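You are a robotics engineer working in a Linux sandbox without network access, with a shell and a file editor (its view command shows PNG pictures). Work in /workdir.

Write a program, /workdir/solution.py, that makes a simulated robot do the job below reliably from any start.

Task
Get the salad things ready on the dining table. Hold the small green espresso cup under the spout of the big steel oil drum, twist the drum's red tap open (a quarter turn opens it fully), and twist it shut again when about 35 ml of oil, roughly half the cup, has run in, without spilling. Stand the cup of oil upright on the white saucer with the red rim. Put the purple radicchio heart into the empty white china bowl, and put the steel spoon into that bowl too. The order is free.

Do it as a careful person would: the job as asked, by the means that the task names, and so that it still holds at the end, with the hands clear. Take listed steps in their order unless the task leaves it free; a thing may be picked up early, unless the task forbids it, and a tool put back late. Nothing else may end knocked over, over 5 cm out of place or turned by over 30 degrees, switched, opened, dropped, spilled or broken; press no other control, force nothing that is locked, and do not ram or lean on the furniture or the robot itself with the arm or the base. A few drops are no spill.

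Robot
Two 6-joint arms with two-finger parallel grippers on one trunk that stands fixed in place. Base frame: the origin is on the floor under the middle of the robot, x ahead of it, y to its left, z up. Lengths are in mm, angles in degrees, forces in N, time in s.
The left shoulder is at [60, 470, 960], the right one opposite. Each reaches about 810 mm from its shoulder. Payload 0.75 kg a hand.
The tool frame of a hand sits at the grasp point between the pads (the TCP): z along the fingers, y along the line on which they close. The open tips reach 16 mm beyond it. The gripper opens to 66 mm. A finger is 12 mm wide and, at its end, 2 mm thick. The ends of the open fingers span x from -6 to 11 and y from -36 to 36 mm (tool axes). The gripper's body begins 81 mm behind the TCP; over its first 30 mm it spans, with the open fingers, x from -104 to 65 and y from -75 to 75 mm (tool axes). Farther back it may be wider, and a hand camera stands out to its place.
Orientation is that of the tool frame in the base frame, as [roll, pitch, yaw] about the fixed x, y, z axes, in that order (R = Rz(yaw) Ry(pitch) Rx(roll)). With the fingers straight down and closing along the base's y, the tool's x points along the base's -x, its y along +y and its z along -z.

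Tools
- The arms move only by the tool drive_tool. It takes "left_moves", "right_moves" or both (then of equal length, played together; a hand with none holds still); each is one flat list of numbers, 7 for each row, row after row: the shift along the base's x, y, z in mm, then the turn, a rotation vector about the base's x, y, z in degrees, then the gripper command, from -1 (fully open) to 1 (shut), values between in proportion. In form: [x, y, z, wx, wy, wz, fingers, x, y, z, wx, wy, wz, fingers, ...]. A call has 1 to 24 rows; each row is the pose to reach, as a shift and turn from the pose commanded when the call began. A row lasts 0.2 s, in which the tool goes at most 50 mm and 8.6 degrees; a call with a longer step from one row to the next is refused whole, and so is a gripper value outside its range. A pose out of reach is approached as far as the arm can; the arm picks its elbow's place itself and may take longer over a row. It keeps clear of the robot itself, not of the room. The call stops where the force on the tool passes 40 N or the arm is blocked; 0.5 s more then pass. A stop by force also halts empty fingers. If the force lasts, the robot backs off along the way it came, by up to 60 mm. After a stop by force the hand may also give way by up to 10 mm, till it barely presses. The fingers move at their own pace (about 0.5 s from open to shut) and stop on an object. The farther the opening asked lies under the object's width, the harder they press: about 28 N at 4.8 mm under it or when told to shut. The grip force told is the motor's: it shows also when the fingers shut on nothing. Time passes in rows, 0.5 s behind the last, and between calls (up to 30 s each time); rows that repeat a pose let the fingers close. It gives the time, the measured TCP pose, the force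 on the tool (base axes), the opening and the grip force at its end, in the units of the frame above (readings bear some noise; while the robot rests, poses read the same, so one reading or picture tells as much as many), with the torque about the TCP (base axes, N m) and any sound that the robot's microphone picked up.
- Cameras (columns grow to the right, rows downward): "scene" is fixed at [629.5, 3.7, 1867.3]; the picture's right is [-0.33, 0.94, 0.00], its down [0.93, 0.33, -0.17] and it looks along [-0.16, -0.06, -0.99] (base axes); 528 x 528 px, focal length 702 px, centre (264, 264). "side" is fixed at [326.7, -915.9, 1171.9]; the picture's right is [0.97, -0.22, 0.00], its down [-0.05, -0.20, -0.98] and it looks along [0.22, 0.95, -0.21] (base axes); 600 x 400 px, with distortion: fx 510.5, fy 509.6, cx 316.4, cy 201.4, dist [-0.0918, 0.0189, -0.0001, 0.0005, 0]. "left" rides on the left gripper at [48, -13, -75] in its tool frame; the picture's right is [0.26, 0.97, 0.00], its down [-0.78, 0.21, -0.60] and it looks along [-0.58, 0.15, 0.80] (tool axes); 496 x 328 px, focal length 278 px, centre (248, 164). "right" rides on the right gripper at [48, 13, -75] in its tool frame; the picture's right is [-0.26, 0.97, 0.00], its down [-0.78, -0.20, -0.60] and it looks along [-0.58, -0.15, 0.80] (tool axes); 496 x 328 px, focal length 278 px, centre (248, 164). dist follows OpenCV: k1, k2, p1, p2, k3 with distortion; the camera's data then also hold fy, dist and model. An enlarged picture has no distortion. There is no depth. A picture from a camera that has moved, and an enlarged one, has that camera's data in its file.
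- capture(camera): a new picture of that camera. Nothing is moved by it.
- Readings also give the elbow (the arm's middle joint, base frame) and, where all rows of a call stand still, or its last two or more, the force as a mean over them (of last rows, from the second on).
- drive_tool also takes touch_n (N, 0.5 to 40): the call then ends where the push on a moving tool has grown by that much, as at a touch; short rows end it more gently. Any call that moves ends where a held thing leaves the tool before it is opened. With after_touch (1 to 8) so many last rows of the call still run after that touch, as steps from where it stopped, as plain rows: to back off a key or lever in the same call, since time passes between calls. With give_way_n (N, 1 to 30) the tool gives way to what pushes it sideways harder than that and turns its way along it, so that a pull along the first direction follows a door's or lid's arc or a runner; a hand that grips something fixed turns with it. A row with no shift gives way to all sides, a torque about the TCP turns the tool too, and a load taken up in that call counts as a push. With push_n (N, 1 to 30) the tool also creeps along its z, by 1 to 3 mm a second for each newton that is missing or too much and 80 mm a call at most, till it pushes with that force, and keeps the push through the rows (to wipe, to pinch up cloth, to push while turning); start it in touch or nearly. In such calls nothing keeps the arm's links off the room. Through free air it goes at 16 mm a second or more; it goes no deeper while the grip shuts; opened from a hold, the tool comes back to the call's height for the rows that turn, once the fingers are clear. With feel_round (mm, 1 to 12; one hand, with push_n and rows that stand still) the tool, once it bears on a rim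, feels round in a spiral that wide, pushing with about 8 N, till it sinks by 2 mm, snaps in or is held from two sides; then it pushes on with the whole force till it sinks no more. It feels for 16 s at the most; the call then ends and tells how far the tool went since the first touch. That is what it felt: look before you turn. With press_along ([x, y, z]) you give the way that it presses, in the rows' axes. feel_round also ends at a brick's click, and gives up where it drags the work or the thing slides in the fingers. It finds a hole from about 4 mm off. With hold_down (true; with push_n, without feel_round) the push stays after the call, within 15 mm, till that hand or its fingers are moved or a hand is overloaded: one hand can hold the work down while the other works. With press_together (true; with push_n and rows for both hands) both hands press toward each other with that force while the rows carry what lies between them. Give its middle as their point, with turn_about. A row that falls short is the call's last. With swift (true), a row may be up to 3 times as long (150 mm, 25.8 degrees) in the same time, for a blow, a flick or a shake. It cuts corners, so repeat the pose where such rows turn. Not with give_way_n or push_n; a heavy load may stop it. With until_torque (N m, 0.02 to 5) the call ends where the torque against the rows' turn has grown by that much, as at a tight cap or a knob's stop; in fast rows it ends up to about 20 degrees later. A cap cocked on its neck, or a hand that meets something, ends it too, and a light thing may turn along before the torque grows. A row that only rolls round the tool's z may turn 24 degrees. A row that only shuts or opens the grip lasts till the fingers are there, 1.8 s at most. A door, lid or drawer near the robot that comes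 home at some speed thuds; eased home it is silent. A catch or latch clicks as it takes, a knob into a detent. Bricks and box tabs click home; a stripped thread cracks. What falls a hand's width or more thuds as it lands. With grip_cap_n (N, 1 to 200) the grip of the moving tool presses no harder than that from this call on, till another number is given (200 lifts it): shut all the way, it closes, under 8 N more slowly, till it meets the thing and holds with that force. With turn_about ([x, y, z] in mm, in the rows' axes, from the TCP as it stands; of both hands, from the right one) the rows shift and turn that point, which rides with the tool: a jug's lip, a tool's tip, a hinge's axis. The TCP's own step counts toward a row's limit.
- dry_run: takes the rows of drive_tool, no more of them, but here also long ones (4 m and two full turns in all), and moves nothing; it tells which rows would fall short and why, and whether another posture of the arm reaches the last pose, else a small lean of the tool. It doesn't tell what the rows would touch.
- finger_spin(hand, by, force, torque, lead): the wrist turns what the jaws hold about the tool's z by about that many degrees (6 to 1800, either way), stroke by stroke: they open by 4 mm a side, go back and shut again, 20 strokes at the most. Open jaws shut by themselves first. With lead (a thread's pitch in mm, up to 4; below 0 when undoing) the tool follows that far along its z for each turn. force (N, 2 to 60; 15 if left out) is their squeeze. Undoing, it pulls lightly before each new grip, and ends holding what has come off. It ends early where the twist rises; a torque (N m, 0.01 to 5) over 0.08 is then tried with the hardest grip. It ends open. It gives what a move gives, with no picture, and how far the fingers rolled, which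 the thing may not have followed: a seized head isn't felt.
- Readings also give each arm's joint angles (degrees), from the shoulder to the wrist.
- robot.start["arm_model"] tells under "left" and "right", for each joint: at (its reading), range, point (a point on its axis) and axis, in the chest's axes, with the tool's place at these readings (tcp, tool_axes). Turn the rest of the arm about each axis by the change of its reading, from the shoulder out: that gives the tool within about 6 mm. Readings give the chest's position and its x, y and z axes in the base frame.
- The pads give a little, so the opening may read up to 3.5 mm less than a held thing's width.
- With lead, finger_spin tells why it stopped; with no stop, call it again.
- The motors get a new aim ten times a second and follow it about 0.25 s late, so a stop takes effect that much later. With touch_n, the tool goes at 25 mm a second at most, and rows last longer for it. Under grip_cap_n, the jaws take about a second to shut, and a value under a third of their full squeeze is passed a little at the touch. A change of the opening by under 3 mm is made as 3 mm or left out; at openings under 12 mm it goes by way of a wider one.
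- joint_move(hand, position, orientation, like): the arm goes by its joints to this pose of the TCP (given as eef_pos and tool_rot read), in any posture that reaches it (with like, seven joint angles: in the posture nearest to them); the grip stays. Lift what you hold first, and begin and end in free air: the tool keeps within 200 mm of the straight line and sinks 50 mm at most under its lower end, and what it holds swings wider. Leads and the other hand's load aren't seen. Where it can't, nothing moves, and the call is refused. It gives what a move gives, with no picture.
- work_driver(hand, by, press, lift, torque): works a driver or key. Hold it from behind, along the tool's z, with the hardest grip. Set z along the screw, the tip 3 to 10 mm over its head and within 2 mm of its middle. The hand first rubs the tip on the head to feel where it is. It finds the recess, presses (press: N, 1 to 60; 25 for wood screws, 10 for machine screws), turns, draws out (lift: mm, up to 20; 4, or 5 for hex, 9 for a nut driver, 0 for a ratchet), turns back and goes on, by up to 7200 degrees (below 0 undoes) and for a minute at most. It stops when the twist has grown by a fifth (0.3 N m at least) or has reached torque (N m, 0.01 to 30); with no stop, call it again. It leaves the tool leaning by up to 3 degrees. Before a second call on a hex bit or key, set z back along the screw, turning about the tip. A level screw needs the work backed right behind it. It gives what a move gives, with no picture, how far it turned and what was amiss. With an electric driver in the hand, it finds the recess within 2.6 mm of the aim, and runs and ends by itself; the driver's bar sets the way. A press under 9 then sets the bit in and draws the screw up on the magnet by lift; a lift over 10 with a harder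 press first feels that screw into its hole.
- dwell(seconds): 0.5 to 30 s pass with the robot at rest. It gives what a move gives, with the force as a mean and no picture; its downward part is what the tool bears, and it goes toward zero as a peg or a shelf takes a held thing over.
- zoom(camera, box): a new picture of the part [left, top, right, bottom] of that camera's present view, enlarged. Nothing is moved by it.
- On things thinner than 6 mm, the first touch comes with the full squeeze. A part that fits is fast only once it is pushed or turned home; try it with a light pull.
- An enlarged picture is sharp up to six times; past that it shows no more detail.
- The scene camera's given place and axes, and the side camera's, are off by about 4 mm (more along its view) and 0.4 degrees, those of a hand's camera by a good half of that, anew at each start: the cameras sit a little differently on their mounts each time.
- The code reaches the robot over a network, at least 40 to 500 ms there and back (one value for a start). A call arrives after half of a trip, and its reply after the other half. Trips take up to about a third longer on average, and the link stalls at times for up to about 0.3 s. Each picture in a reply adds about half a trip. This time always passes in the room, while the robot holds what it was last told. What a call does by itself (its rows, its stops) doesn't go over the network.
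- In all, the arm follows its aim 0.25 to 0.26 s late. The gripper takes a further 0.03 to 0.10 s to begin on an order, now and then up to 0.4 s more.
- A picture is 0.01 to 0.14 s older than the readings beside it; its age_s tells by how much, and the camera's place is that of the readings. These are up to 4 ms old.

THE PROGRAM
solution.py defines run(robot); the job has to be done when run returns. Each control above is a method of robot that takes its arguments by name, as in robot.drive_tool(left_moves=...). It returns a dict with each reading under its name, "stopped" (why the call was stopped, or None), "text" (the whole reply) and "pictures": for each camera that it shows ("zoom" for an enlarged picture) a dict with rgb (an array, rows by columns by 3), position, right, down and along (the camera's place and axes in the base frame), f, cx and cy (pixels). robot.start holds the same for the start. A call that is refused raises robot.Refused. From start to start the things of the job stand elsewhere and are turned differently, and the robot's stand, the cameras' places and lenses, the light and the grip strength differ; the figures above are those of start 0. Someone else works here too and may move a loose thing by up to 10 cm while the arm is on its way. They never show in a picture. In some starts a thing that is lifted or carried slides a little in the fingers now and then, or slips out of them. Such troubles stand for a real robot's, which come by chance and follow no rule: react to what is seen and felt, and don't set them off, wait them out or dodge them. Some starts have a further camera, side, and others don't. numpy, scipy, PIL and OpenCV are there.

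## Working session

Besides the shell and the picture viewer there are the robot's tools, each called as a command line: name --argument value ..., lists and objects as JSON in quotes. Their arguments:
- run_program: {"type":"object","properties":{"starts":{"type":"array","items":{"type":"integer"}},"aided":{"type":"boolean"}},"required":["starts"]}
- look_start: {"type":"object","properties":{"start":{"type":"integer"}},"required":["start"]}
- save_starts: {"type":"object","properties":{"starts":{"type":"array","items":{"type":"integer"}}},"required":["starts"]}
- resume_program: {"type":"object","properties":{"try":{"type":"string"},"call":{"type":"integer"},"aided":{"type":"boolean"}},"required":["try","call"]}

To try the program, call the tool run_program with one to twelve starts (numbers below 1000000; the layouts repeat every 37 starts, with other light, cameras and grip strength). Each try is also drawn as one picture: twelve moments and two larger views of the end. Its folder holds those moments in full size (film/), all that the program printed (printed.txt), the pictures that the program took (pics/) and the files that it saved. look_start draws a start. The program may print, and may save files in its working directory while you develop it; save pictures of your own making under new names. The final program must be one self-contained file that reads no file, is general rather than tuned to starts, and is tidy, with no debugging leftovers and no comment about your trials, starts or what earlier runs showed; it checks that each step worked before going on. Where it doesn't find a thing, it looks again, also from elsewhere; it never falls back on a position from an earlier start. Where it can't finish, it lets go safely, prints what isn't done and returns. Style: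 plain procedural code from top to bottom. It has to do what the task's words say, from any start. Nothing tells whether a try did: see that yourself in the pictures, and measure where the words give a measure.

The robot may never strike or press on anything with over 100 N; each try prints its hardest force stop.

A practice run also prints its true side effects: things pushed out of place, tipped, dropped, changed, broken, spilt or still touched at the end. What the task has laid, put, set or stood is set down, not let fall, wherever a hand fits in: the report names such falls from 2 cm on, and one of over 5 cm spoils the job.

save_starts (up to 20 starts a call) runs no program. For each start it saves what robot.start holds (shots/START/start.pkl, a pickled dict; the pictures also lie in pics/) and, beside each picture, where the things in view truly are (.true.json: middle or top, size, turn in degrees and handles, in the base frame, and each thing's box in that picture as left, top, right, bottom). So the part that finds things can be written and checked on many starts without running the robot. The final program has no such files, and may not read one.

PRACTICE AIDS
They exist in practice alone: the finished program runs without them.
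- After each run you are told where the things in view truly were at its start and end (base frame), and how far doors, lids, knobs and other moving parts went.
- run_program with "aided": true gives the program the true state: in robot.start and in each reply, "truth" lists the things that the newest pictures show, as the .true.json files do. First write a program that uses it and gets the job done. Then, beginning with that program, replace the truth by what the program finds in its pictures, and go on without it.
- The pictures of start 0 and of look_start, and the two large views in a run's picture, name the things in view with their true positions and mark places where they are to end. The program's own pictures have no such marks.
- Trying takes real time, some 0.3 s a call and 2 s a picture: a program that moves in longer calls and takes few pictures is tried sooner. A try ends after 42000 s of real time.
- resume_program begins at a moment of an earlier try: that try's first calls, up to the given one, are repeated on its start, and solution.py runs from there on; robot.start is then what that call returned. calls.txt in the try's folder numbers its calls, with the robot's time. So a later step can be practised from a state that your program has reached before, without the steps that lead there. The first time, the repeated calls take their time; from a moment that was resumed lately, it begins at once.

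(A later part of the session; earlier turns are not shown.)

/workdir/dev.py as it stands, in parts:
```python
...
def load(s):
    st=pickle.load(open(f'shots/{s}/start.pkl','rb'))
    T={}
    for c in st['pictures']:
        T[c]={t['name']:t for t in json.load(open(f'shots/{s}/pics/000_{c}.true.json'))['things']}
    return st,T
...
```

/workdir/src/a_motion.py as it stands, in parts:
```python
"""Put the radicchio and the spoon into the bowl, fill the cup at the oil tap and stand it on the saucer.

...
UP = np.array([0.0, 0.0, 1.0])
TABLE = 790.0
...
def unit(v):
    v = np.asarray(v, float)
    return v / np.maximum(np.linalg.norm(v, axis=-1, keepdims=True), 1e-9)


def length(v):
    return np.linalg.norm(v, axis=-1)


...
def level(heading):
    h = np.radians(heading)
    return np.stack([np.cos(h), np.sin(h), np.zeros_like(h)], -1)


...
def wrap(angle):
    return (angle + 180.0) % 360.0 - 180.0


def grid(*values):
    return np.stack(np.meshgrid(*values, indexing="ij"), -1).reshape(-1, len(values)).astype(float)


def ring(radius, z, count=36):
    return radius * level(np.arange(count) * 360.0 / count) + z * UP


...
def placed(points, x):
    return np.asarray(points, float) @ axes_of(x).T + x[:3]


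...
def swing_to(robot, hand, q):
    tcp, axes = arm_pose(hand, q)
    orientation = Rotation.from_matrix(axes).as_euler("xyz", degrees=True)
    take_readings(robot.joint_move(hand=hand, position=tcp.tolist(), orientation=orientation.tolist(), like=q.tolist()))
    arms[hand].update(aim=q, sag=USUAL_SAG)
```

View /tmp/m.png

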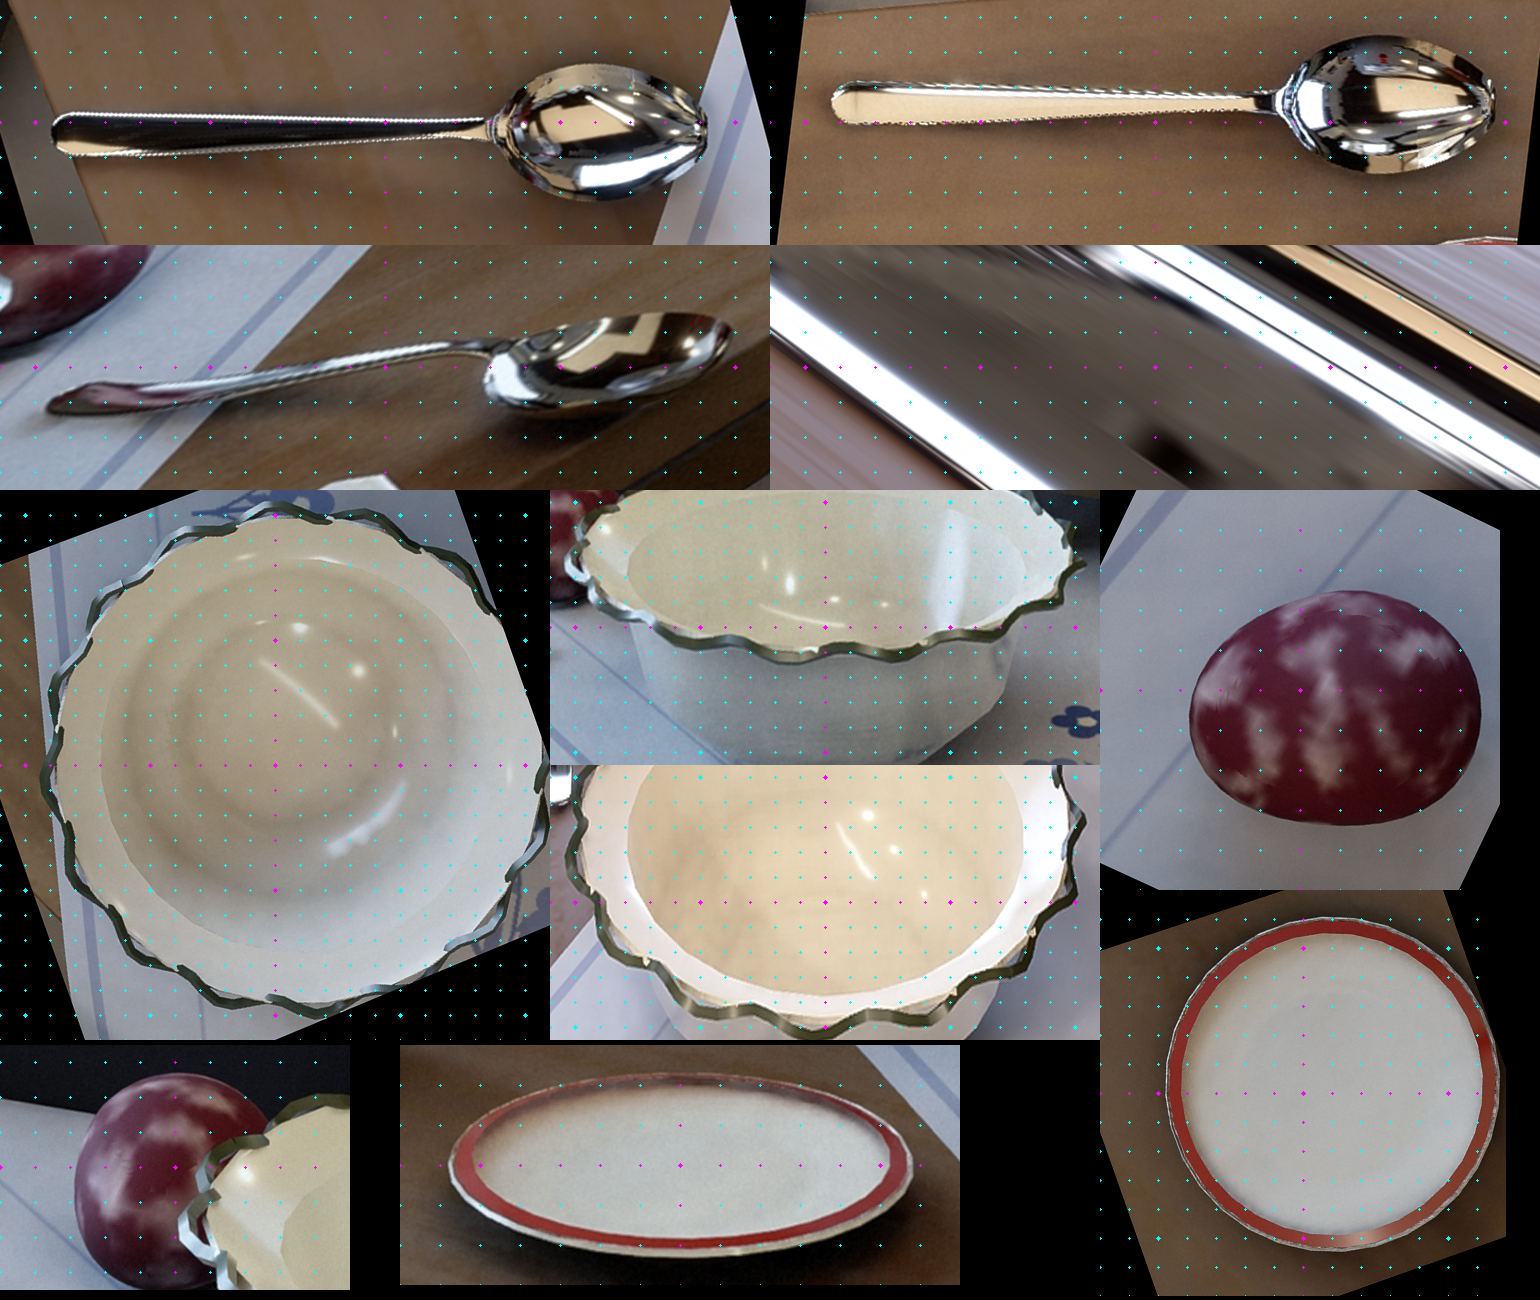

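View /tmp/m2.png

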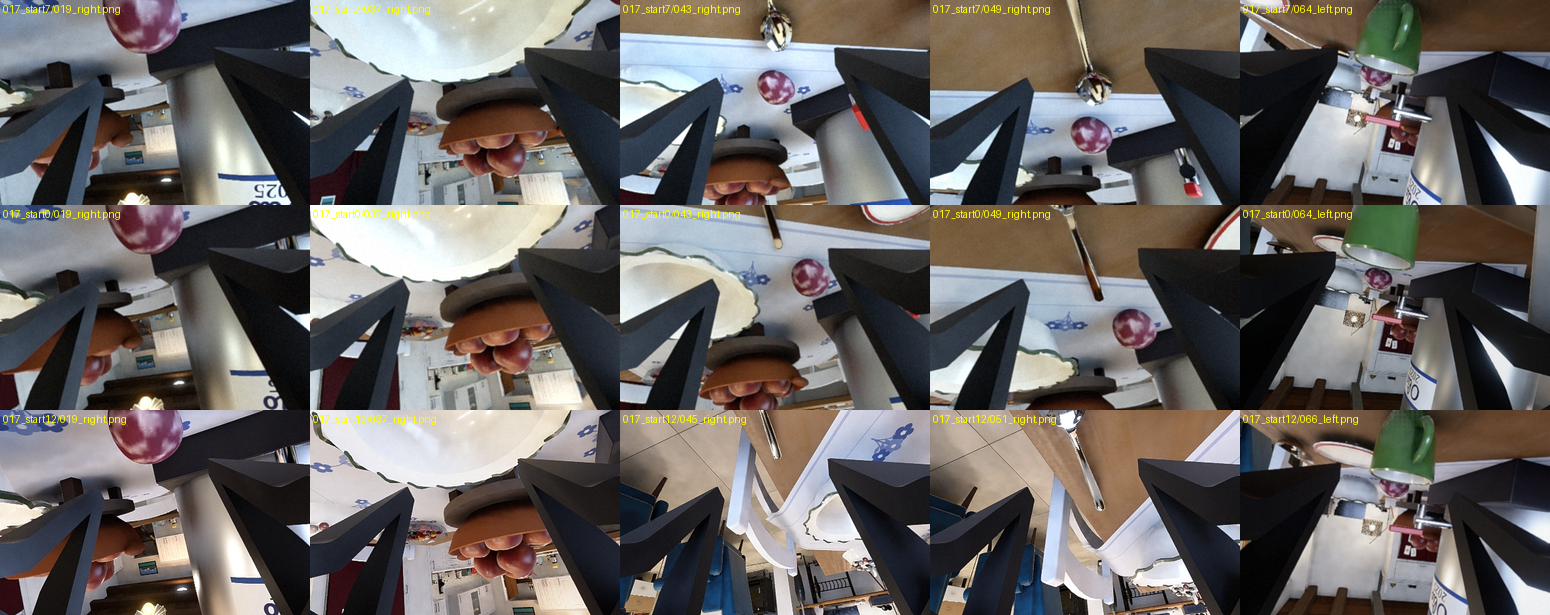

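```bash
cd /workdir
cat > src/b_vision.py <<'EOF'


# Seeing

def solid_of(profile):
    return np.vstack([ring(radius, z) for radius, z in profile])


def rounded_box(xs, half_width, half_height):
    return np.vstack([grid((xs[0] + a, xs[1] - a), (b - half_width, half_width - b), (c - half_height, half_height - c))
                      for a, b, c in 1.5 * (1 - np.eye(3))])


CUP_BODY = solid_of([(16.5, -26), (24.3, -10.4), (26.2, 7), (27.4, 24.5), (26.3, 26)])
CUP_MOUTH = ring(24.8, 25.3)
RADICCHIO = solid_of([(np.cos(a), np.sin(a)) for a in np.linspace(-1.5, 1.5, 13)]) * [37.3, 30, 26]
SPOON_HEAD = ring(1, 0) * [31.5, 19.5, 0] + [63, 0, 5]
SPOON_HANDLE = np.array([[x, side * half, z] for side in (-1, 1)
                         for x, half, z in ((-94, 2, -7), (-88, 6, -6), (-26, 4.5, -1), (26, 2.7, 6))])
LEVER = rounded_box((-6, 53), 6, 6)

# The height of each thing's origin, the shade that sets it off, the yaws to try, and its convex parts;
# a part's sign says whether it has more or less of that shade than what is around it.
MODELS = {
    "cup": dict(z=TABLE + 26, shade="red", yaws=[0], parts=[(CUP_BODY, -1), (CUP_MOUTH, 1)]),
    "saucer": dict(z=TABLE + 13, shade="red", yaws=[0], parts=[(ring(55.5, 0), 1), (ring(51, 0), -1)]),
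    "radicchio": dict(z=TABLE + 26, shade="red", yaws=range(0, 180, 20), parts=[(RADICCHIO, 1)]),
    "bowl": dict(z=TABLE + 74, shade="light", yaws=[0], parts=[(ring(95, 0), 1), (ring(100, 0), -1)], slack=2.0),
    "spoon": dict(z=TABLE + 9, shade="any", yaws=range(0, 360, 3), parts=[(SPOON_HEAD, 1), (SPOON_HANDLE, 1)]),
    "lever": dict(z=TABLE + 114, shade="red", yaws=range(140, 310, 6), parts=[(LEVER, 1)]),
}


def project(picture, points):
    d = points - picture["position"]
    depth = np.maximum(d @ picture["along"], 1.0)
    return (picture["cx"] + 1j * picture["cy"]) + picture["f"] * (d @ picture["right"] + 1j * (d @ picture["down"])) / depth


def sample(image, pixels):
    """An image's values at pixels, which are given as column + 1j * row."""
    at = np.atleast_2d(pixels - 0.5 - 0.5j).astype(np.complex64)
    return cv2.remap(image.astype(np.float32), at.real, at.imag, cv2.INTER_LINEAR).reshape(pixels.shape + image.shape[2:])


def hull_of(pixels):
    return cv2.convexHull(np.c_[pixels.real, pixels.imag].astype(np.float32), returnPoints=False)[:, 0]


def hide(picture, points, margin):
    """Mark the pixels behind a convex body as unseen."""
    pixels = project(picture, points)
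    corners = pixels[hull_of(pixels)]
    free = np.ones(picture["seen"].shape, np.uint8)
    cv2.fillConvexPoly(free, np.clip(np.c_[corners.real, corners.imag], -9999, 9999).astype(np.int32), 0)
    picture["seen"] &= cv2.distanceTransform(free, cv2.DIST_L2, 3) > margin * picture["f"]


def facing(picture, centre, radius, grain, along=None):
    """The picture redrawn around a point, at grain mm a pixel, looking at that point or along a given direction."""
    along = unit(centre - picture["position"]) if along is None else along
    right = unit(picture["right"] - along * (picture["right"] @ along))
    size = int(2 * radius / grain)
    view = dict(position=picture["position"], along=along, right=right, down=np.cross(along, right),
                f=(centre - picture["position"]) @ along / grain, cx=0.0, cy=0.0)
    middle = size * (0.5 + 0.5j) - project(view, centre)
    view.update(cx=middle.real, cy=middle.imag)
    rows, columns = np.mgrid[:size, :size] + 0.5
    rays = along * view["f"] + (columns - view["cx"])[..., None] * right + (rows - view["cy"])[..., None] * view["down"]
    source = project(picture, picture["position"] + rays)
    blur = max(0.5 * picture["f"] / view["f"], 0.4)
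    view["rgb"] = sample(cv2.GaussianBlur(picture["rgb"].astype(np.float32), (0, 0), blur), source)
    view["seen"] = cv2.erode(sample(picture["seen"], source), np.ones((5, 5))) > 0.99
    return view


def redness(rgb):
    """Well above zero for red and purple, well below for green, near zero for wood, cloth, china and steel."""
    return (rgb @ [1.0, -2.0, 1.0]) / (rgb.sum(-1) + 30.0)


def edges(view, shade, blur):
    """Edge strength, up to 1, and direction as complex numbers; for any shade the direction is doubled."""
    rgb = cv2.GaussianBlur(view["rgb"], (0, 0), blur)
    layers = {"red": 6 * redness(rgb)[..., None], "light": 2 * np.log(rgb.mean(-1, keepdims=True) + 20),
              "any": np.log(rgb + 20)}[shade]
    down, right = np.gradient(layers, axis=(0, 1))
    slope = (right + 1j * down) * blur / 0.12
    slope = (slope ** 2).sum(-1) if shade == "any" else slope[..., 0] * np.abs(slope[..., 0])
    return view["seen"] * slope / (np.abs(slope) + 1)


def contour(view, model, x, count=60):
    """Points of the model's outline in its own frame, with their normals in the picture and the edges they expect."""
    points, normals, signs = [], [], []
    for part, sign in model["parts"]:
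        corners = part[hull_of(project(view, placed(part, x)))]
        corners = np.vstack([corners, corners[:1]])
        sides = np.diff(project(view, placed(corners, x)))
        run = np.r_[0, np.cumsum(np.abs(sides))]
        at = (np.arange(count) + 0.5) * run[-1] / count
        points.append(np.stack([np.interp(at, run, column) for column in corners.T], -1))
        normals.append(np.exp(1j * np.angle(-1j * sides))[np.searchsorted(run, at) - 1])
        signs.append(np.full(count, -sign))
    normals = np.concatenate(normals)
    return np.vstack(points), normals, normals ** 2 if model["shade"] == "any" else normals * np.concatenate(signs)


def size_of(model):
    return max(length(part).max() for part, _ in model["parts"])


def search(picture, model, guesses, reach, grain, along=None):
    """Slide the outline of each guessed pose across the picture by up to reach; the pose that fits best."""
    view = facing(picture, guesses[0][:3], reach + size_of(model) + 10, grain, along)
    field = edges(view, model["shade"], 1.0).astype(np.complex64)
    half = int(1.2 * size_of(model) / grain) + 2
    rows, columns = np.indices(field.shape)
    best = (-1.0, guesses[0])
    for x in guesses:
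        points, _, expected = contour(view, model, x)
        origin = project(view, x[:3])
        offsets = project(view, placed(points, x)) - origin
        kernel = np.zeros((2 * half + 1,) * 2, np.complex64)
        np.add.at(kernel, tuple(half - np.round([offsets.imag, offsets.real]).astype(int).clip(-half, half)), expected.conj())
        shifts = (columns + 1j * rows + 0.5 + 0.5j - origin) * ((x[:3] - view["position"]) @ view["along"]) / view["f"]
        scores = np.where(np.abs(shifts) <= reach, fftconvolve(field, kernel, "same").real / len(points), -1)
        shift = shifts.flat[scores.argmax()]
        if scores.max() > best[0]:
            best = (scores.max(), np.r_[x[:3] + shift.real * view["right"] + shift.imag * view["down"], x[3:]])
    return best[1]


def fit(picture, model, x, guess, doubt, grain=0.5):
    """Draw the outline onto the nearest edges; gives the pose and the share of the outline that edges confirm."""
    view = facing(picture, x[:3], size_of(model) + 15, grain)
    field = edges(view, model["shade"], 1.4)
    slack = model.get("slack", 1.0)
    for reach in (4.0, 2.5, 1.5, 1.2):
        points, normals, expected = contour(view, model, x)
        offsets = np.arange(-reach * slack, reach * slack + 0.01, 0.1) / grain
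        pixels = project(view, placed(points, x))[:, None] + offsets * normals[:, None]
        found = sample(np.dstack([field.real, field.imag]), pixels) @ [1, 1j]
        strength = (found * expected.conj()[:, None]).real
        weights = np.maximum(strength / (1.001 - np.abs(found)), 0) ** 3 + 1e-9
        targets = (pixels * weights).sum(1) / weights.sum(1)
        clear = strength.max(1) > 0.25

        def residuals(trial):
            off = ((project(view, placed(points, trial)) - targets) / normals).real * grain / (0.3 * reach * slack)
            return np.r_[clear * np.sign(off) * np.sqrt(np.log1p(off ** 2)), (trial - guess) / doubt]

        x = least_squares(residuals, x, x_scale=doubt, max_nfev=12).x
    seen = sample(view["seen"], project(view, placed(points, x))) > 0.5
    return x, clear.sum() / max(seen.sum(), 0.45 * len(seen))


def upright(point, yaw=0.0):
    return np.r_[point, yaw, 0.0, 0.0]


def find_on_table(picture, name, centre, reach, grain, yaws=None):
    """A thing standing on the table, in a picture from above."""
    model = MODELS[name]
    guesses = [upright([*centre[:2], model["z"]], yaw) for yaw in (model["yaws"] if yaws is None else yaws)]
    x = search(picture, model, guesses, reach, grain, -UP)
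    return fit(picture, model, x, x, [5, 5, 0.1, 10, 0.1, 0.1])


def find_near(picture, model, guess, turns, tilt_doubt):
    """A thing that a hand camera sees within about 35 mm of where it is expected."""
    sight = unit(guess[:3] - picture["position"])
    guesses = [guess + np.r_[sight * depth, yaw, 0, 0] for depth in (0, -7, 7, -14, 14, -21, 21) for yaw in turns]
    x = search(picture, model, guesses, 35.0, 1.2)
    return fit(picture, model, x, np.r_[x[:4], guess[4:]], [10, 10, 10, 10, tilt_doubt, tilt_doubt])


def handle_yaw(picture, cup):
    yaws = np.arange(0.0, 360.0, 3.0)
    points = np.stack([cup[:3] + radius * level(yaws) + z * UP for radius, z in ((38, 18), (42, 16), (46, 12))])
    view = facing(picture, cup[:3], 60.0, 0.7)
    return yaws[sample(redness(view["rgb"]), project(view, points)).sum(0).argmin()]
EOF
cat > tv.py <<'EOF'
exec(open('src/a_motion.py').read()); exec(open('src/b_vision.py').read())
import dev,time,sys
from PIL import Image
np.set_printoptions(precision=1,suppress=True,linewidth=200)
NAMES={'cup':'espresso cup','saucer':'saucer','radicchio':'radicchio heart','bowl':'china bowl','spoon':'spoon','lever':'oil tap'}
def true_pose(T,n):
    t=T.get(NAMES[n])
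    if t is None: return None
    c=np.array(t['centre'],float); yaw=t.get('yaw',0)
    if n=='cup': c=c-11*level(yaw)
    if n=='saucer': c[2]=803
    if n=='bowl': c[2]=864
    if n=='radicchio': yaw+=90
    if n=='lever': c=np.array([*t['pivot'][:2],904.]); yaw=225+t['now']
    return upright(c,yaw)
def prep(p):
    p=dict(p)
    for k in ('position','right','down','along'): p[k]=np.array(p[k],float)
    p['seen']=np.ones(p['rgb'].shape[:2],bool); return p
def drawn(p,model,x,size=240,rad=None):
    rad=rad or size_of(model)+20
    v=facing(p,x[:3],rad,2*rad/size); im=np.clip(v['rgb'],0,255).astype(np.uint8); im[~v['seen']]=im[~v['seen']]//2+np.uint8([0,0,90])
    for a in project(v,placed(contour(v,model,x)[0],x)): cv2.circle(im,(int(a.real),int(a.imag)),1,(0,255,255),-1)
    return cv2.resize(im,(size,size))
def sheet(ims,cols,path='/tmp/m.png'):
    ims=ims+[0*ims[0]]*(-len(ims)%cols)
    Image.fromarray(np.vstack([np.hstack(ims[i:i+cols]) for i in range(0,len(ims),cols)])).save(path)
def one(s):
    st,T=dev.load(s); p=prep(st['pictures']['scene']); out=f'{s:2d} '; bad=[]
    for n in MODELS:
        t0=time.time(); x,q=find_on_table(p,n,np.array([580,-20]),400,2.0); t=true_pose(T['scene'],n)
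        e=x[:2]-t[:2] if t is not None else np.zeros(2)
        if n=='cup': x[3]=handle_yaw(p,x)
        dy=wrap(x[3]-t[3]) if t is not None else 0
        if n=='radicchio': dy=wrap(2*dy)/2
        out+=f'| {n[:3]} {e[0]:4.0f} {e[1]:4.0f} '+(f'{dy:4.0f} ' if n not in('saucer','bowl') else '')+f'q{q:.2f} '
        if length(e)>16 or q<.45: bad.append(drawn(p,MODELS[n],x))
    return out,bad
if __name__=='__main__':
    from multiprocessing import Pool
    t0=time.time(); R=Pool(4).map(one,range(27))
    for o,b in R: print(o)
    print(time.time()-t0); B=sum([b for o,b in R],[])
    if B: sheet(B[:24],6)
EOF
nproc; OMP_NUM_THREADS=1 python tv.py
```

```text
2
 0 | cup   10    3    2 q0.68 | sau   10    3 q0.95 | rad    8    3   -3 q0.98 | bow   10    3 q0.90 | spo    9    4    1 q0.78 | lev    6    2   -1 q1.00 
 1 | cup   13    4    3 q0.46 | sau   12    7 q0.75 | rad    8    5  -17 q0.70 | bow   11    3 q0.86 | spo   11    7   -0 q0.91 | lev   11    6   -0 q1.00 
 2 | cup    2    3    4 q0.73 | sau    3    0 q0.77 | rad    5   -1   11 q0.92 | bow    5    0 q0.94 | spo  113  358   84 q0.57 | lev    4   -0   -4 q1.00 
 3 | cup   -1    8    9 q0.66 | sau   -2    6 q0.78 | rad   -1    4    4 q0.95 | bow    2    3 q0.81 | spo   -0    7   -1 q0.92 | lev   -1    5   -1 q1.00 
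 4 | cup    5   -1   18 q0.62 | sau    3   -1 q1.00 | rad    3   -2    5 q1.00 | bow    5   -0 q0.97 | spo  -56  434 -163 q0.68 | lev    2    0    0 q1.00 
 5 | cup   -7   -4    3 q0.53 | sau  526  -18 q0.42 | rad   -5   -7   -1 q0.88 | bow   -3   -6 q0.91 | spo   -5   -8   -1 q0.84 | lev   -5   -8   -3 q1.00 
 6 | cup    1   -3  -11 q0.62 | sau    3   -3 q0.89 | rad    3   -2    7 q1.00 | bow    5   -3 q0.86 | spo   15  419 -163 q0.59 | lev    5   -4   -2 q1.00 
 7 | cup   -0   -1    6 q0.46 | sau   -2   -1 q0.55 | rad   -2   -5   -2 q0.82 | bow    1   -4 q0.84 | spo  349  202 -154 q0.61 | lev   -1   -3   -2 q1.00 
 8 | cup   -4    9    9 q0.46 | sau   -5    8 q0.59 | rad   -9    5  -13 q0.70 | bow   -3    6 q0.88 | spo   -4    6    0 q0.79 | lev   -3    6   -1 q1.00 
 9 | cup    3    3   -5 q0.74 | sau    4    2 q1.00 | rad    4   -0   10 q0.98 | bow    5   -1 q0.85 | spo    2    1    1 q0.88 | lev    6    0   -2 q1.00 
10 | cup    8    5    6 q0.82 | sau    7    3 q0.98 | rad    9    0    8 q1.00 | bow   10   -3 q0.77 | spo    8   -0    1 q0.89 | lev    9    0   -4 q1.00 
11 | cup   -2    2   -6 q0.51 | sau   -3    3 q0.68 | rad   -2    0  -12 q0.78 | bow    0   -2 q0.82 | spo   -3    1   -0 q0.82 | lev   -1    1   -1 q1.00 
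12 | cup   -7    2    4 q0.53 | sau   -5   -0 q0.92 | rad   -8   -2   -9 q0.77 | bow   -4   -2 q0.88 | spo   -6   -2   -0 q0.87 | lev   -6   -1   -1 q1.00 
13 | cup   -7   -4    3 q0.66 | sau   -5   -7 q0.98 | rad   -5   -6   -1 q0.98 | bow   -2   -5 q0.95 | spo   -3   -6    0 q0.86 | lev   -4   -7    1 q1.00 
14 | cup   -2    1    3 q0.76 | sau   -2   -3 q0.90 | rad   -1   -3   10 q0.90 | bow    2   -3 q0.88 | spo   -3   -3    0 q0.82 | lev   -1   -3   -4 q1.00 
15 | cup   -2   -2    1 q0.53 | sau   -3    1 q0.90 | rad   -2   -2   16 q0.77 | bow   -3    0 q0.94 | spo   -3    1   -0 q0.90 | lev   -4   -0   -0 q1.00 
16 | cup   -3   -3    3 q0.42 | sau   -6   -2 q0.52 | rad   -5   -5   -4 q0.87 | bow   -3   -4 q0.97 | spo  -21  441 -127 q0.50 | lev   -4   -4   -1 q1.00 
17 | cup    1    5   12 q0.72 | sau    1    2 q0.68 | rad    3   -0    9 q1.00 | bow    6    1 q0.88 | spo    3    0    1 q0.84 | lev    4    1    0 q1.00 
18 | cup    8    2    6 q0.80 | sau    9   -0 q0.90 | rad   10   -3    7 q0.98 | bow -416  105 q0.51 | spo  128  399  -93 q0.64 | lev    8   -0   -1 q0.98 
19 | cup    7   -8   -8 q0.68 | sau    4   -8 q1.00 | rad    3   -9    2 q0.98 | bow    8  -10 q0.78 | spo  -11  461  -98 q0.62 | lev    5   -7   -1 q1.00 
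20 | cup   -5    6    6 q0.93 | sau   -4    4 q1.00 | rad   -4    2   10 q1.00 | bow   -4    4 q0.97 | spo   -3    3   -1 q0.92 | lev   -3    2    1 q1.00 
21 | cup  211 -143    6 q0.42 | sau   -7    4 q0.45 | rad   -7    2  -19 q0.68 | bow   -3    1 q0.89 | spo   -4    3   -1 q0.80 | lev   -4    2   -1 q1.00 
22 | cup    2   -1   -4 q0.62 | sau    3   -2 q0.65 | rad    4   -2   10 q0.97 | bow    4   -0 q0.92 | spo    1   -0    1 q0.85 | lev    3   -1   -2 q1.00 
23 | cup    3   -8   -6 q0.55 | sau    6   -7 q0.83 | rad    6   -6   -2 q0.93 | bow   12   -9 q0.75 | spo    8   -6    2 q0.82 | lev    4   -6   -0 q1.00 
24 | cup   -0   -8    0 q0.59 | sau   -0   -8 q0.98 | rad   -3   -8  -10 q0.78 | bow   -0   -8 q0.98 | spo    1   -8    1 q0.85 | lev   -1   -8   -1 q1.00 
25 | cup   -6   -5   -6 q0.51 | sau   -6   -1 q0.63 | rad  -10   -2  -18 q0.70 | bow   -6   -3 q0.90 | spo   -6   -3    0 q0.82 | lev   -7   -3   -0 q1.00 
26 | cup   -0   -5   -2 q0.59 | sau   -4   -6 q0.96 | rad   -4   -6   -4 q0.87 | bow   -3   -7 q0.95 | spo   -4   -6    0 q0.95 | lev    0    0    0 q1.00 
31.84559655189514
```

```bash
cd /workdir && ls && cat src/a_motion.py
```

```text
core.py
dev.py
e8.py
g1.py
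geo.py
m1.py
mont.py
o2.py
old
pics
runs
shots
solution.py
src
start0
summ.py
t3.py
tv.py
vis.py
"""Put the radicchio and the spoon into the bowl, fill the cup at the oil tap and stand it on the saucer.

Lengths are in mm and angles in degrees. A thing's pose is [x, y, z, yaw, tilt about x, tilt about y].
"""
import cv2
import numpy as np
from scipy.optimize import least_squares
from scipy.signal import fftconvolve
from scipy.spatial.transform import Rotation

UP = np.array([0.0, 0.0, 1.0])
TABLE = 790.0
SHOULDER = {"left": np.array([60.0, 470.0, 960.0]), "right": np.array([60.0, -470.0, 960.0])}
MIRROR = {"left": -1.0, "right": 1.0}
UPPER_ARM, FOREARM, WRIST, ELBOW_KINK = 305.85, 300.0, 199.7, 11.23
DEAD_BAND = np.array([0.16, 1.2, 0.0, 0.42, 0.2, 0.3, 0.2])
USUAL_SAG = np.array([0.0, 1.0, 0.0, 0.4, 0.0, 0.1, 0.0])
PARKED = np.array([10.0, -30.0, 0.0, 125.0, 0.0, 50.0, 0.0])
WIDE = 66.0

arms = {}
things = {}


class Unfinished(Exception):
    """A step that could not be done."""


# Geometry

def unit(v):
    v = np.asarray(v, float)
    return v / np.maximum(np.linalg.norm(v, axis=-1, keepdims=True), 1e-9)


def length(v):
    return np.linalg.norm(v, axis=-1)


def dot(a, b):
    return np.sum(a * b, axis=-1)


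def turn(rotation_vector):
    return Rotation.from_rotvec(rotation_vector, degrees=True).as_matrix()


def turn_of(matrix):
    return Rotation.from_matrix(matrix).as_rotvec(degrees=True)


def euler(order, *angles):
    angles = np.stack(np.broadcast_arrays(*angles), -1).astype(float)
    matrices = Rotation.from_euler(order, angles.reshape(-1, len(order)), degrees=True).as_matrix()
    return matrices.reshape(angles.shape[:-1] + (3, 3))


def level(heading):
    h = np.radians(heading)
    return np.stack([np.cos(h), np.sin(h), np.zeros_like(h)], -1)


def heading_of(v):
    return np.degrees(np.arctan2(v[..., 1], v[..., 0]))


def wrap(angle):
    return (angle + 180.0) % 360.0 - 180.0


def grid(*values):
    return np.stack(np.meshgrid(*values, indexing="ij"), -1).reshape(-1, len(values)).astype(float)


def ring(radius, z, count=36):
    return radius * level(np.arange(count) * 360.0 / count) + z * UP


def axes_of(x):
    return turn([x[4], x[5], 0]) @ turn([0, 0, x[3]])


def placed(points, x):
    return np.asarray(points, float) @ axes_of(x).T + x[:3]


def spread(points, origin, axes):
    return origin[..., None, :] + points @ np.swapaxes(axes, -1, -2)


def tool_axes(heading, dip, roll=0.0):
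    """Tool frames whose fingers point along a heading and dip below level; at roll 0 the camera is underneath."""
    return euler("ZYZ", heading, 90.0 + np.asarray(dip), roll)


# Arms

def arm_pose(hand, q):
    q = np.moveaxis(q, -1, 0)
    side = MIRROR[hand]
    upper, fore = (euler("ZY", side * q[0], q[1] + bend) for bend in (ELBOW_KINK, q[3]))
    axes = fore @ euler("ZYZ", side * q[4], q[5], side * q[6])
    return SHOULDER[hand] + UPPER_ARM * upper[..., 2] + FOREARM * fore[..., 2] + WRIST * axes[..., 2], axes


def arm_joints(hand, tcp, axes, like=None):
    """Joint angles for tool poses, the wrist near that of like; a pose too far away leaves the elbow straight."""
    side = MIRROR[hand]
    fingers = axes[..., 2]
    for _ in range(1 if like is None else 3):
        wrist = tcp - WRIST * fingers - SHOULDER[hand]
        span = np.clip(length(wrist), 100.0, UPPER_ARM + FOREARM - 0.01)
        rise = np.arccos((UPPER_ARM ** 2 + span ** 2 - FOREARM ** 2) / (2 * UPPER_ARM * span))
        bend = np.degrees(rise + np.arcsin(np.clip(UPPER_ARM * np.sin(rise) / FOREARM, -1, 1)))
        lean = np.degrees(np.arctan2(length(wrist[..., :2]), wrist[..., 2]) - rise)
        fore = euler("ZY", heading_of(wrist), lean + bend)
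        inner = np.swapaxes(fore, -1, -2) @ axes
        before, steady = (0.0, 0.0) if like is None else (side * like[4], 0.003)
        off = (inner[..., 0, 2] + 1j * inner[..., 1, 2]) * np.exp(-1j * np.radians(before))
        twist = before + np.angle(off ** 2 + steady, deg=True) / 2
        inner = np.swapaxes(euler("ZY", twist, 0.0), -1, -2) @ inner
        pitch = np.degrees(np.arctan2(inner[..., 0, 2], inner[..., 2, 2]))
        roll = np.degrees(np.arctan2(inner[..., 1, 0], inner[..., 1, 1]))
        fingers = (fore @ euler("ZY", twist, pitch))[..., 2]
    if like is None:
        flip = np.abs(twist) + np.abs(roll) > 180
        twist, pitch, roll = wrap(twist + 180 * flip), np.where(flip, -pitch, pitch), wrap(roll + 180 * flip)
    else:
        roll = side * like[6] + wrap(roll - side * like[6])
    return np.stack([side * heading_of(wrist), lean - ELBOW_KINK, 0 * lean, bend + ELBOW_KINK,
                     side * twist, pitch, side * roll], -1)


def joint_room(q):
    """Degrees left before the nearest joint limit; the elbow's is where the arm is nearly straight."""
    q = np.moveaxis(q, -1, 0)
    return np.min([69.5 - q[1], (q[3] - 18) / 2, (170 - np.abs(q[4])) / 3, (100 - np.abs(q[5])) / 3,
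                   (170 - np.abs(q[6])) / 3], 0)


def take_readings(reply):
    for hand, arm in arms.items():
        arm["tcp"] = np.array(reply[hand + "_eef_pos"], float)
        arm["axes"] = Rotation.from_euler("xyz", reply[hand + "_tool_rot"], degrees=True).as_matrix()
        arm["joints"] = arm_joints(hand, arm["tcp"], arm["axes"], reply[hand + "_joint angles"])
        arm["gap"] = reply[hand + "_finger_gap"]


def pose(hand):
    return arms[hand]["tcp"], arms[hand]["axes"]


def drive(robot, hand, aims, widths=None, **options):
    """Command joint angles and finger openings, one set a row, in as few calls as may be; false when stopped."""
    arm = arms[hand]
    widths = np.broadcast_to(arm["width"] if widths is None else widths, len(aims))
    steps = []
    for before, aim, width in zip([arm["aim"], *aims], aims, widths):
        (a, from_axes), (b, to_axes) = arm_pose(hand, before), arm_pose(hand, aim)
        parts = int(max(length(b - a) / 46, length(turn_of(to_axes @ from_axes.T)) / 7)) + 1
        steps += [(before + (aim - before) * (k + 1) / parts, width) for k in range(parts)]
    while steps:
        tcp, axes = arm_pose(hand, arm["aim"])
        rows = []
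        while steps and len(rows) < 24 and (not rows or length(rows[-1][3:6]) < 70):
            arm["aim"], arm["width"] = steps.pop(0)
            row_tcp, row_axes = arm_pose(hand, arm["aim"])
            rows.append(np.r_[row_tcp - tcp, turn_of(row_axes @ axes.T), np.clip(1 - 2 * arm["width"] / WIDE, -1, 1)])
        reply = robot.drive_tool(**{hand + "_moves": np.ravel(rows).tolist()}, **options)
        take_readings(reply)
        if reply["stopped"]:
            arm["aim"] = arm["joints"] - arm["sag"]
            return False
    if np.abs(arm["aim"] - arm["joints"]).max() > 45:
        arm["aim"] = arm_joints(hand, *arm_pose(hand, arm["aim"]), arm["joints"])
    return True


def follow(robot, hand, path, widths=None, free=True):
    """Go through joint angles, leading each joint by its friction and its sag; the sag is learnt in free air."""
    arm = arms[hand]
    first = last = arm["joints"]
    lead = np.clip(arm["aim"] + arm["sag"] - first, -DEAD_BAND, DEAD_BAND)
    aims = []
    for q in path:
        lead = np.clip(lead + 25 * (q - last), -DEAD_BAND, DEAD_BAND)
        aims.append(q + lead - arm["sag"])
        last = q
    if not drive(robot, hand, aims, widths):
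        return False
    if free:
        behind = arm["aim"] - arm["joints"]
        sliding = (np.abs(lead) == DEAD_BAND) & ((arm["joints"] - first) * np.sign(lead) > 0.1)
        lead = np.where(sliding, lead, np.clip(behind + arm["sag"], -DEAD_BAND, DEAD_BAND))
        arm["sag"] = np.clip(lead - behind, -4, 4) * [1, 1, 0, 1, 0, 1, 0]
    return True


def eased(count):
    t = np.arange(1, count + 2)[:, None].clip(max=count) / count
    return t * t * (3 - 2 * t)


def line(hand, q, tcp, axes, step):
    """Joint angles along a straight line from q to a tool pose, at most step mm apart."""
    start, start_axes = arm_pose(hand, q)
    swing = turn_of(axes @ start_axes.T)
    path = []
    for t in eased(int(1.5 * max(length(tcp - start) / step, length(swing) / min(6.0, step / 2.5))) + 2):
        q = arm_joints(hand, start + t * (tcp - start), turn(t * swing) @ start_axes, q)
        path.append(q)


def move(robot, hand, tcp, axes=None, step=25.0, within=None, width=None, free=True):
    """Move in a straight line, correcting until within that many mm; false when stopped."""
    arm = arms[hand]
    axes = arm["axes"] if axes is None else axes
    for _ in range(4 if within else 1):
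        path = line(hand, arm["joints"], tcp, axes, step)
        widths = None if width is None else arm["width"] + eased(len(path) - 1)[:, 0] * (width - arm["width"])
        if not follow(robot, hand, path, widths, free):
            return False
        if within and length(arm["tcp"] - tcp) < within:
            break
    return True


def set_fingers(robot, hand, width, rows=4, **options):
    drive(robot, hand, [arms[hand]["aim"]] * rows, width, **options)
    return arms[hand]["gap"]


def swing_to(robot, hand, q):
    tcp, axes = arm_pose(hand, q)
    orientation = Rotation.from_matrix(axes).as_euler("xyz", degrees=True)
    take_readings(robot.joint_move(hand=hand, position=tcp.tolist(), orientation=orientation.tolist(), like=q.tolist()))
    arms[hand].update(aim=q, sag=USUAL_SAG)
```

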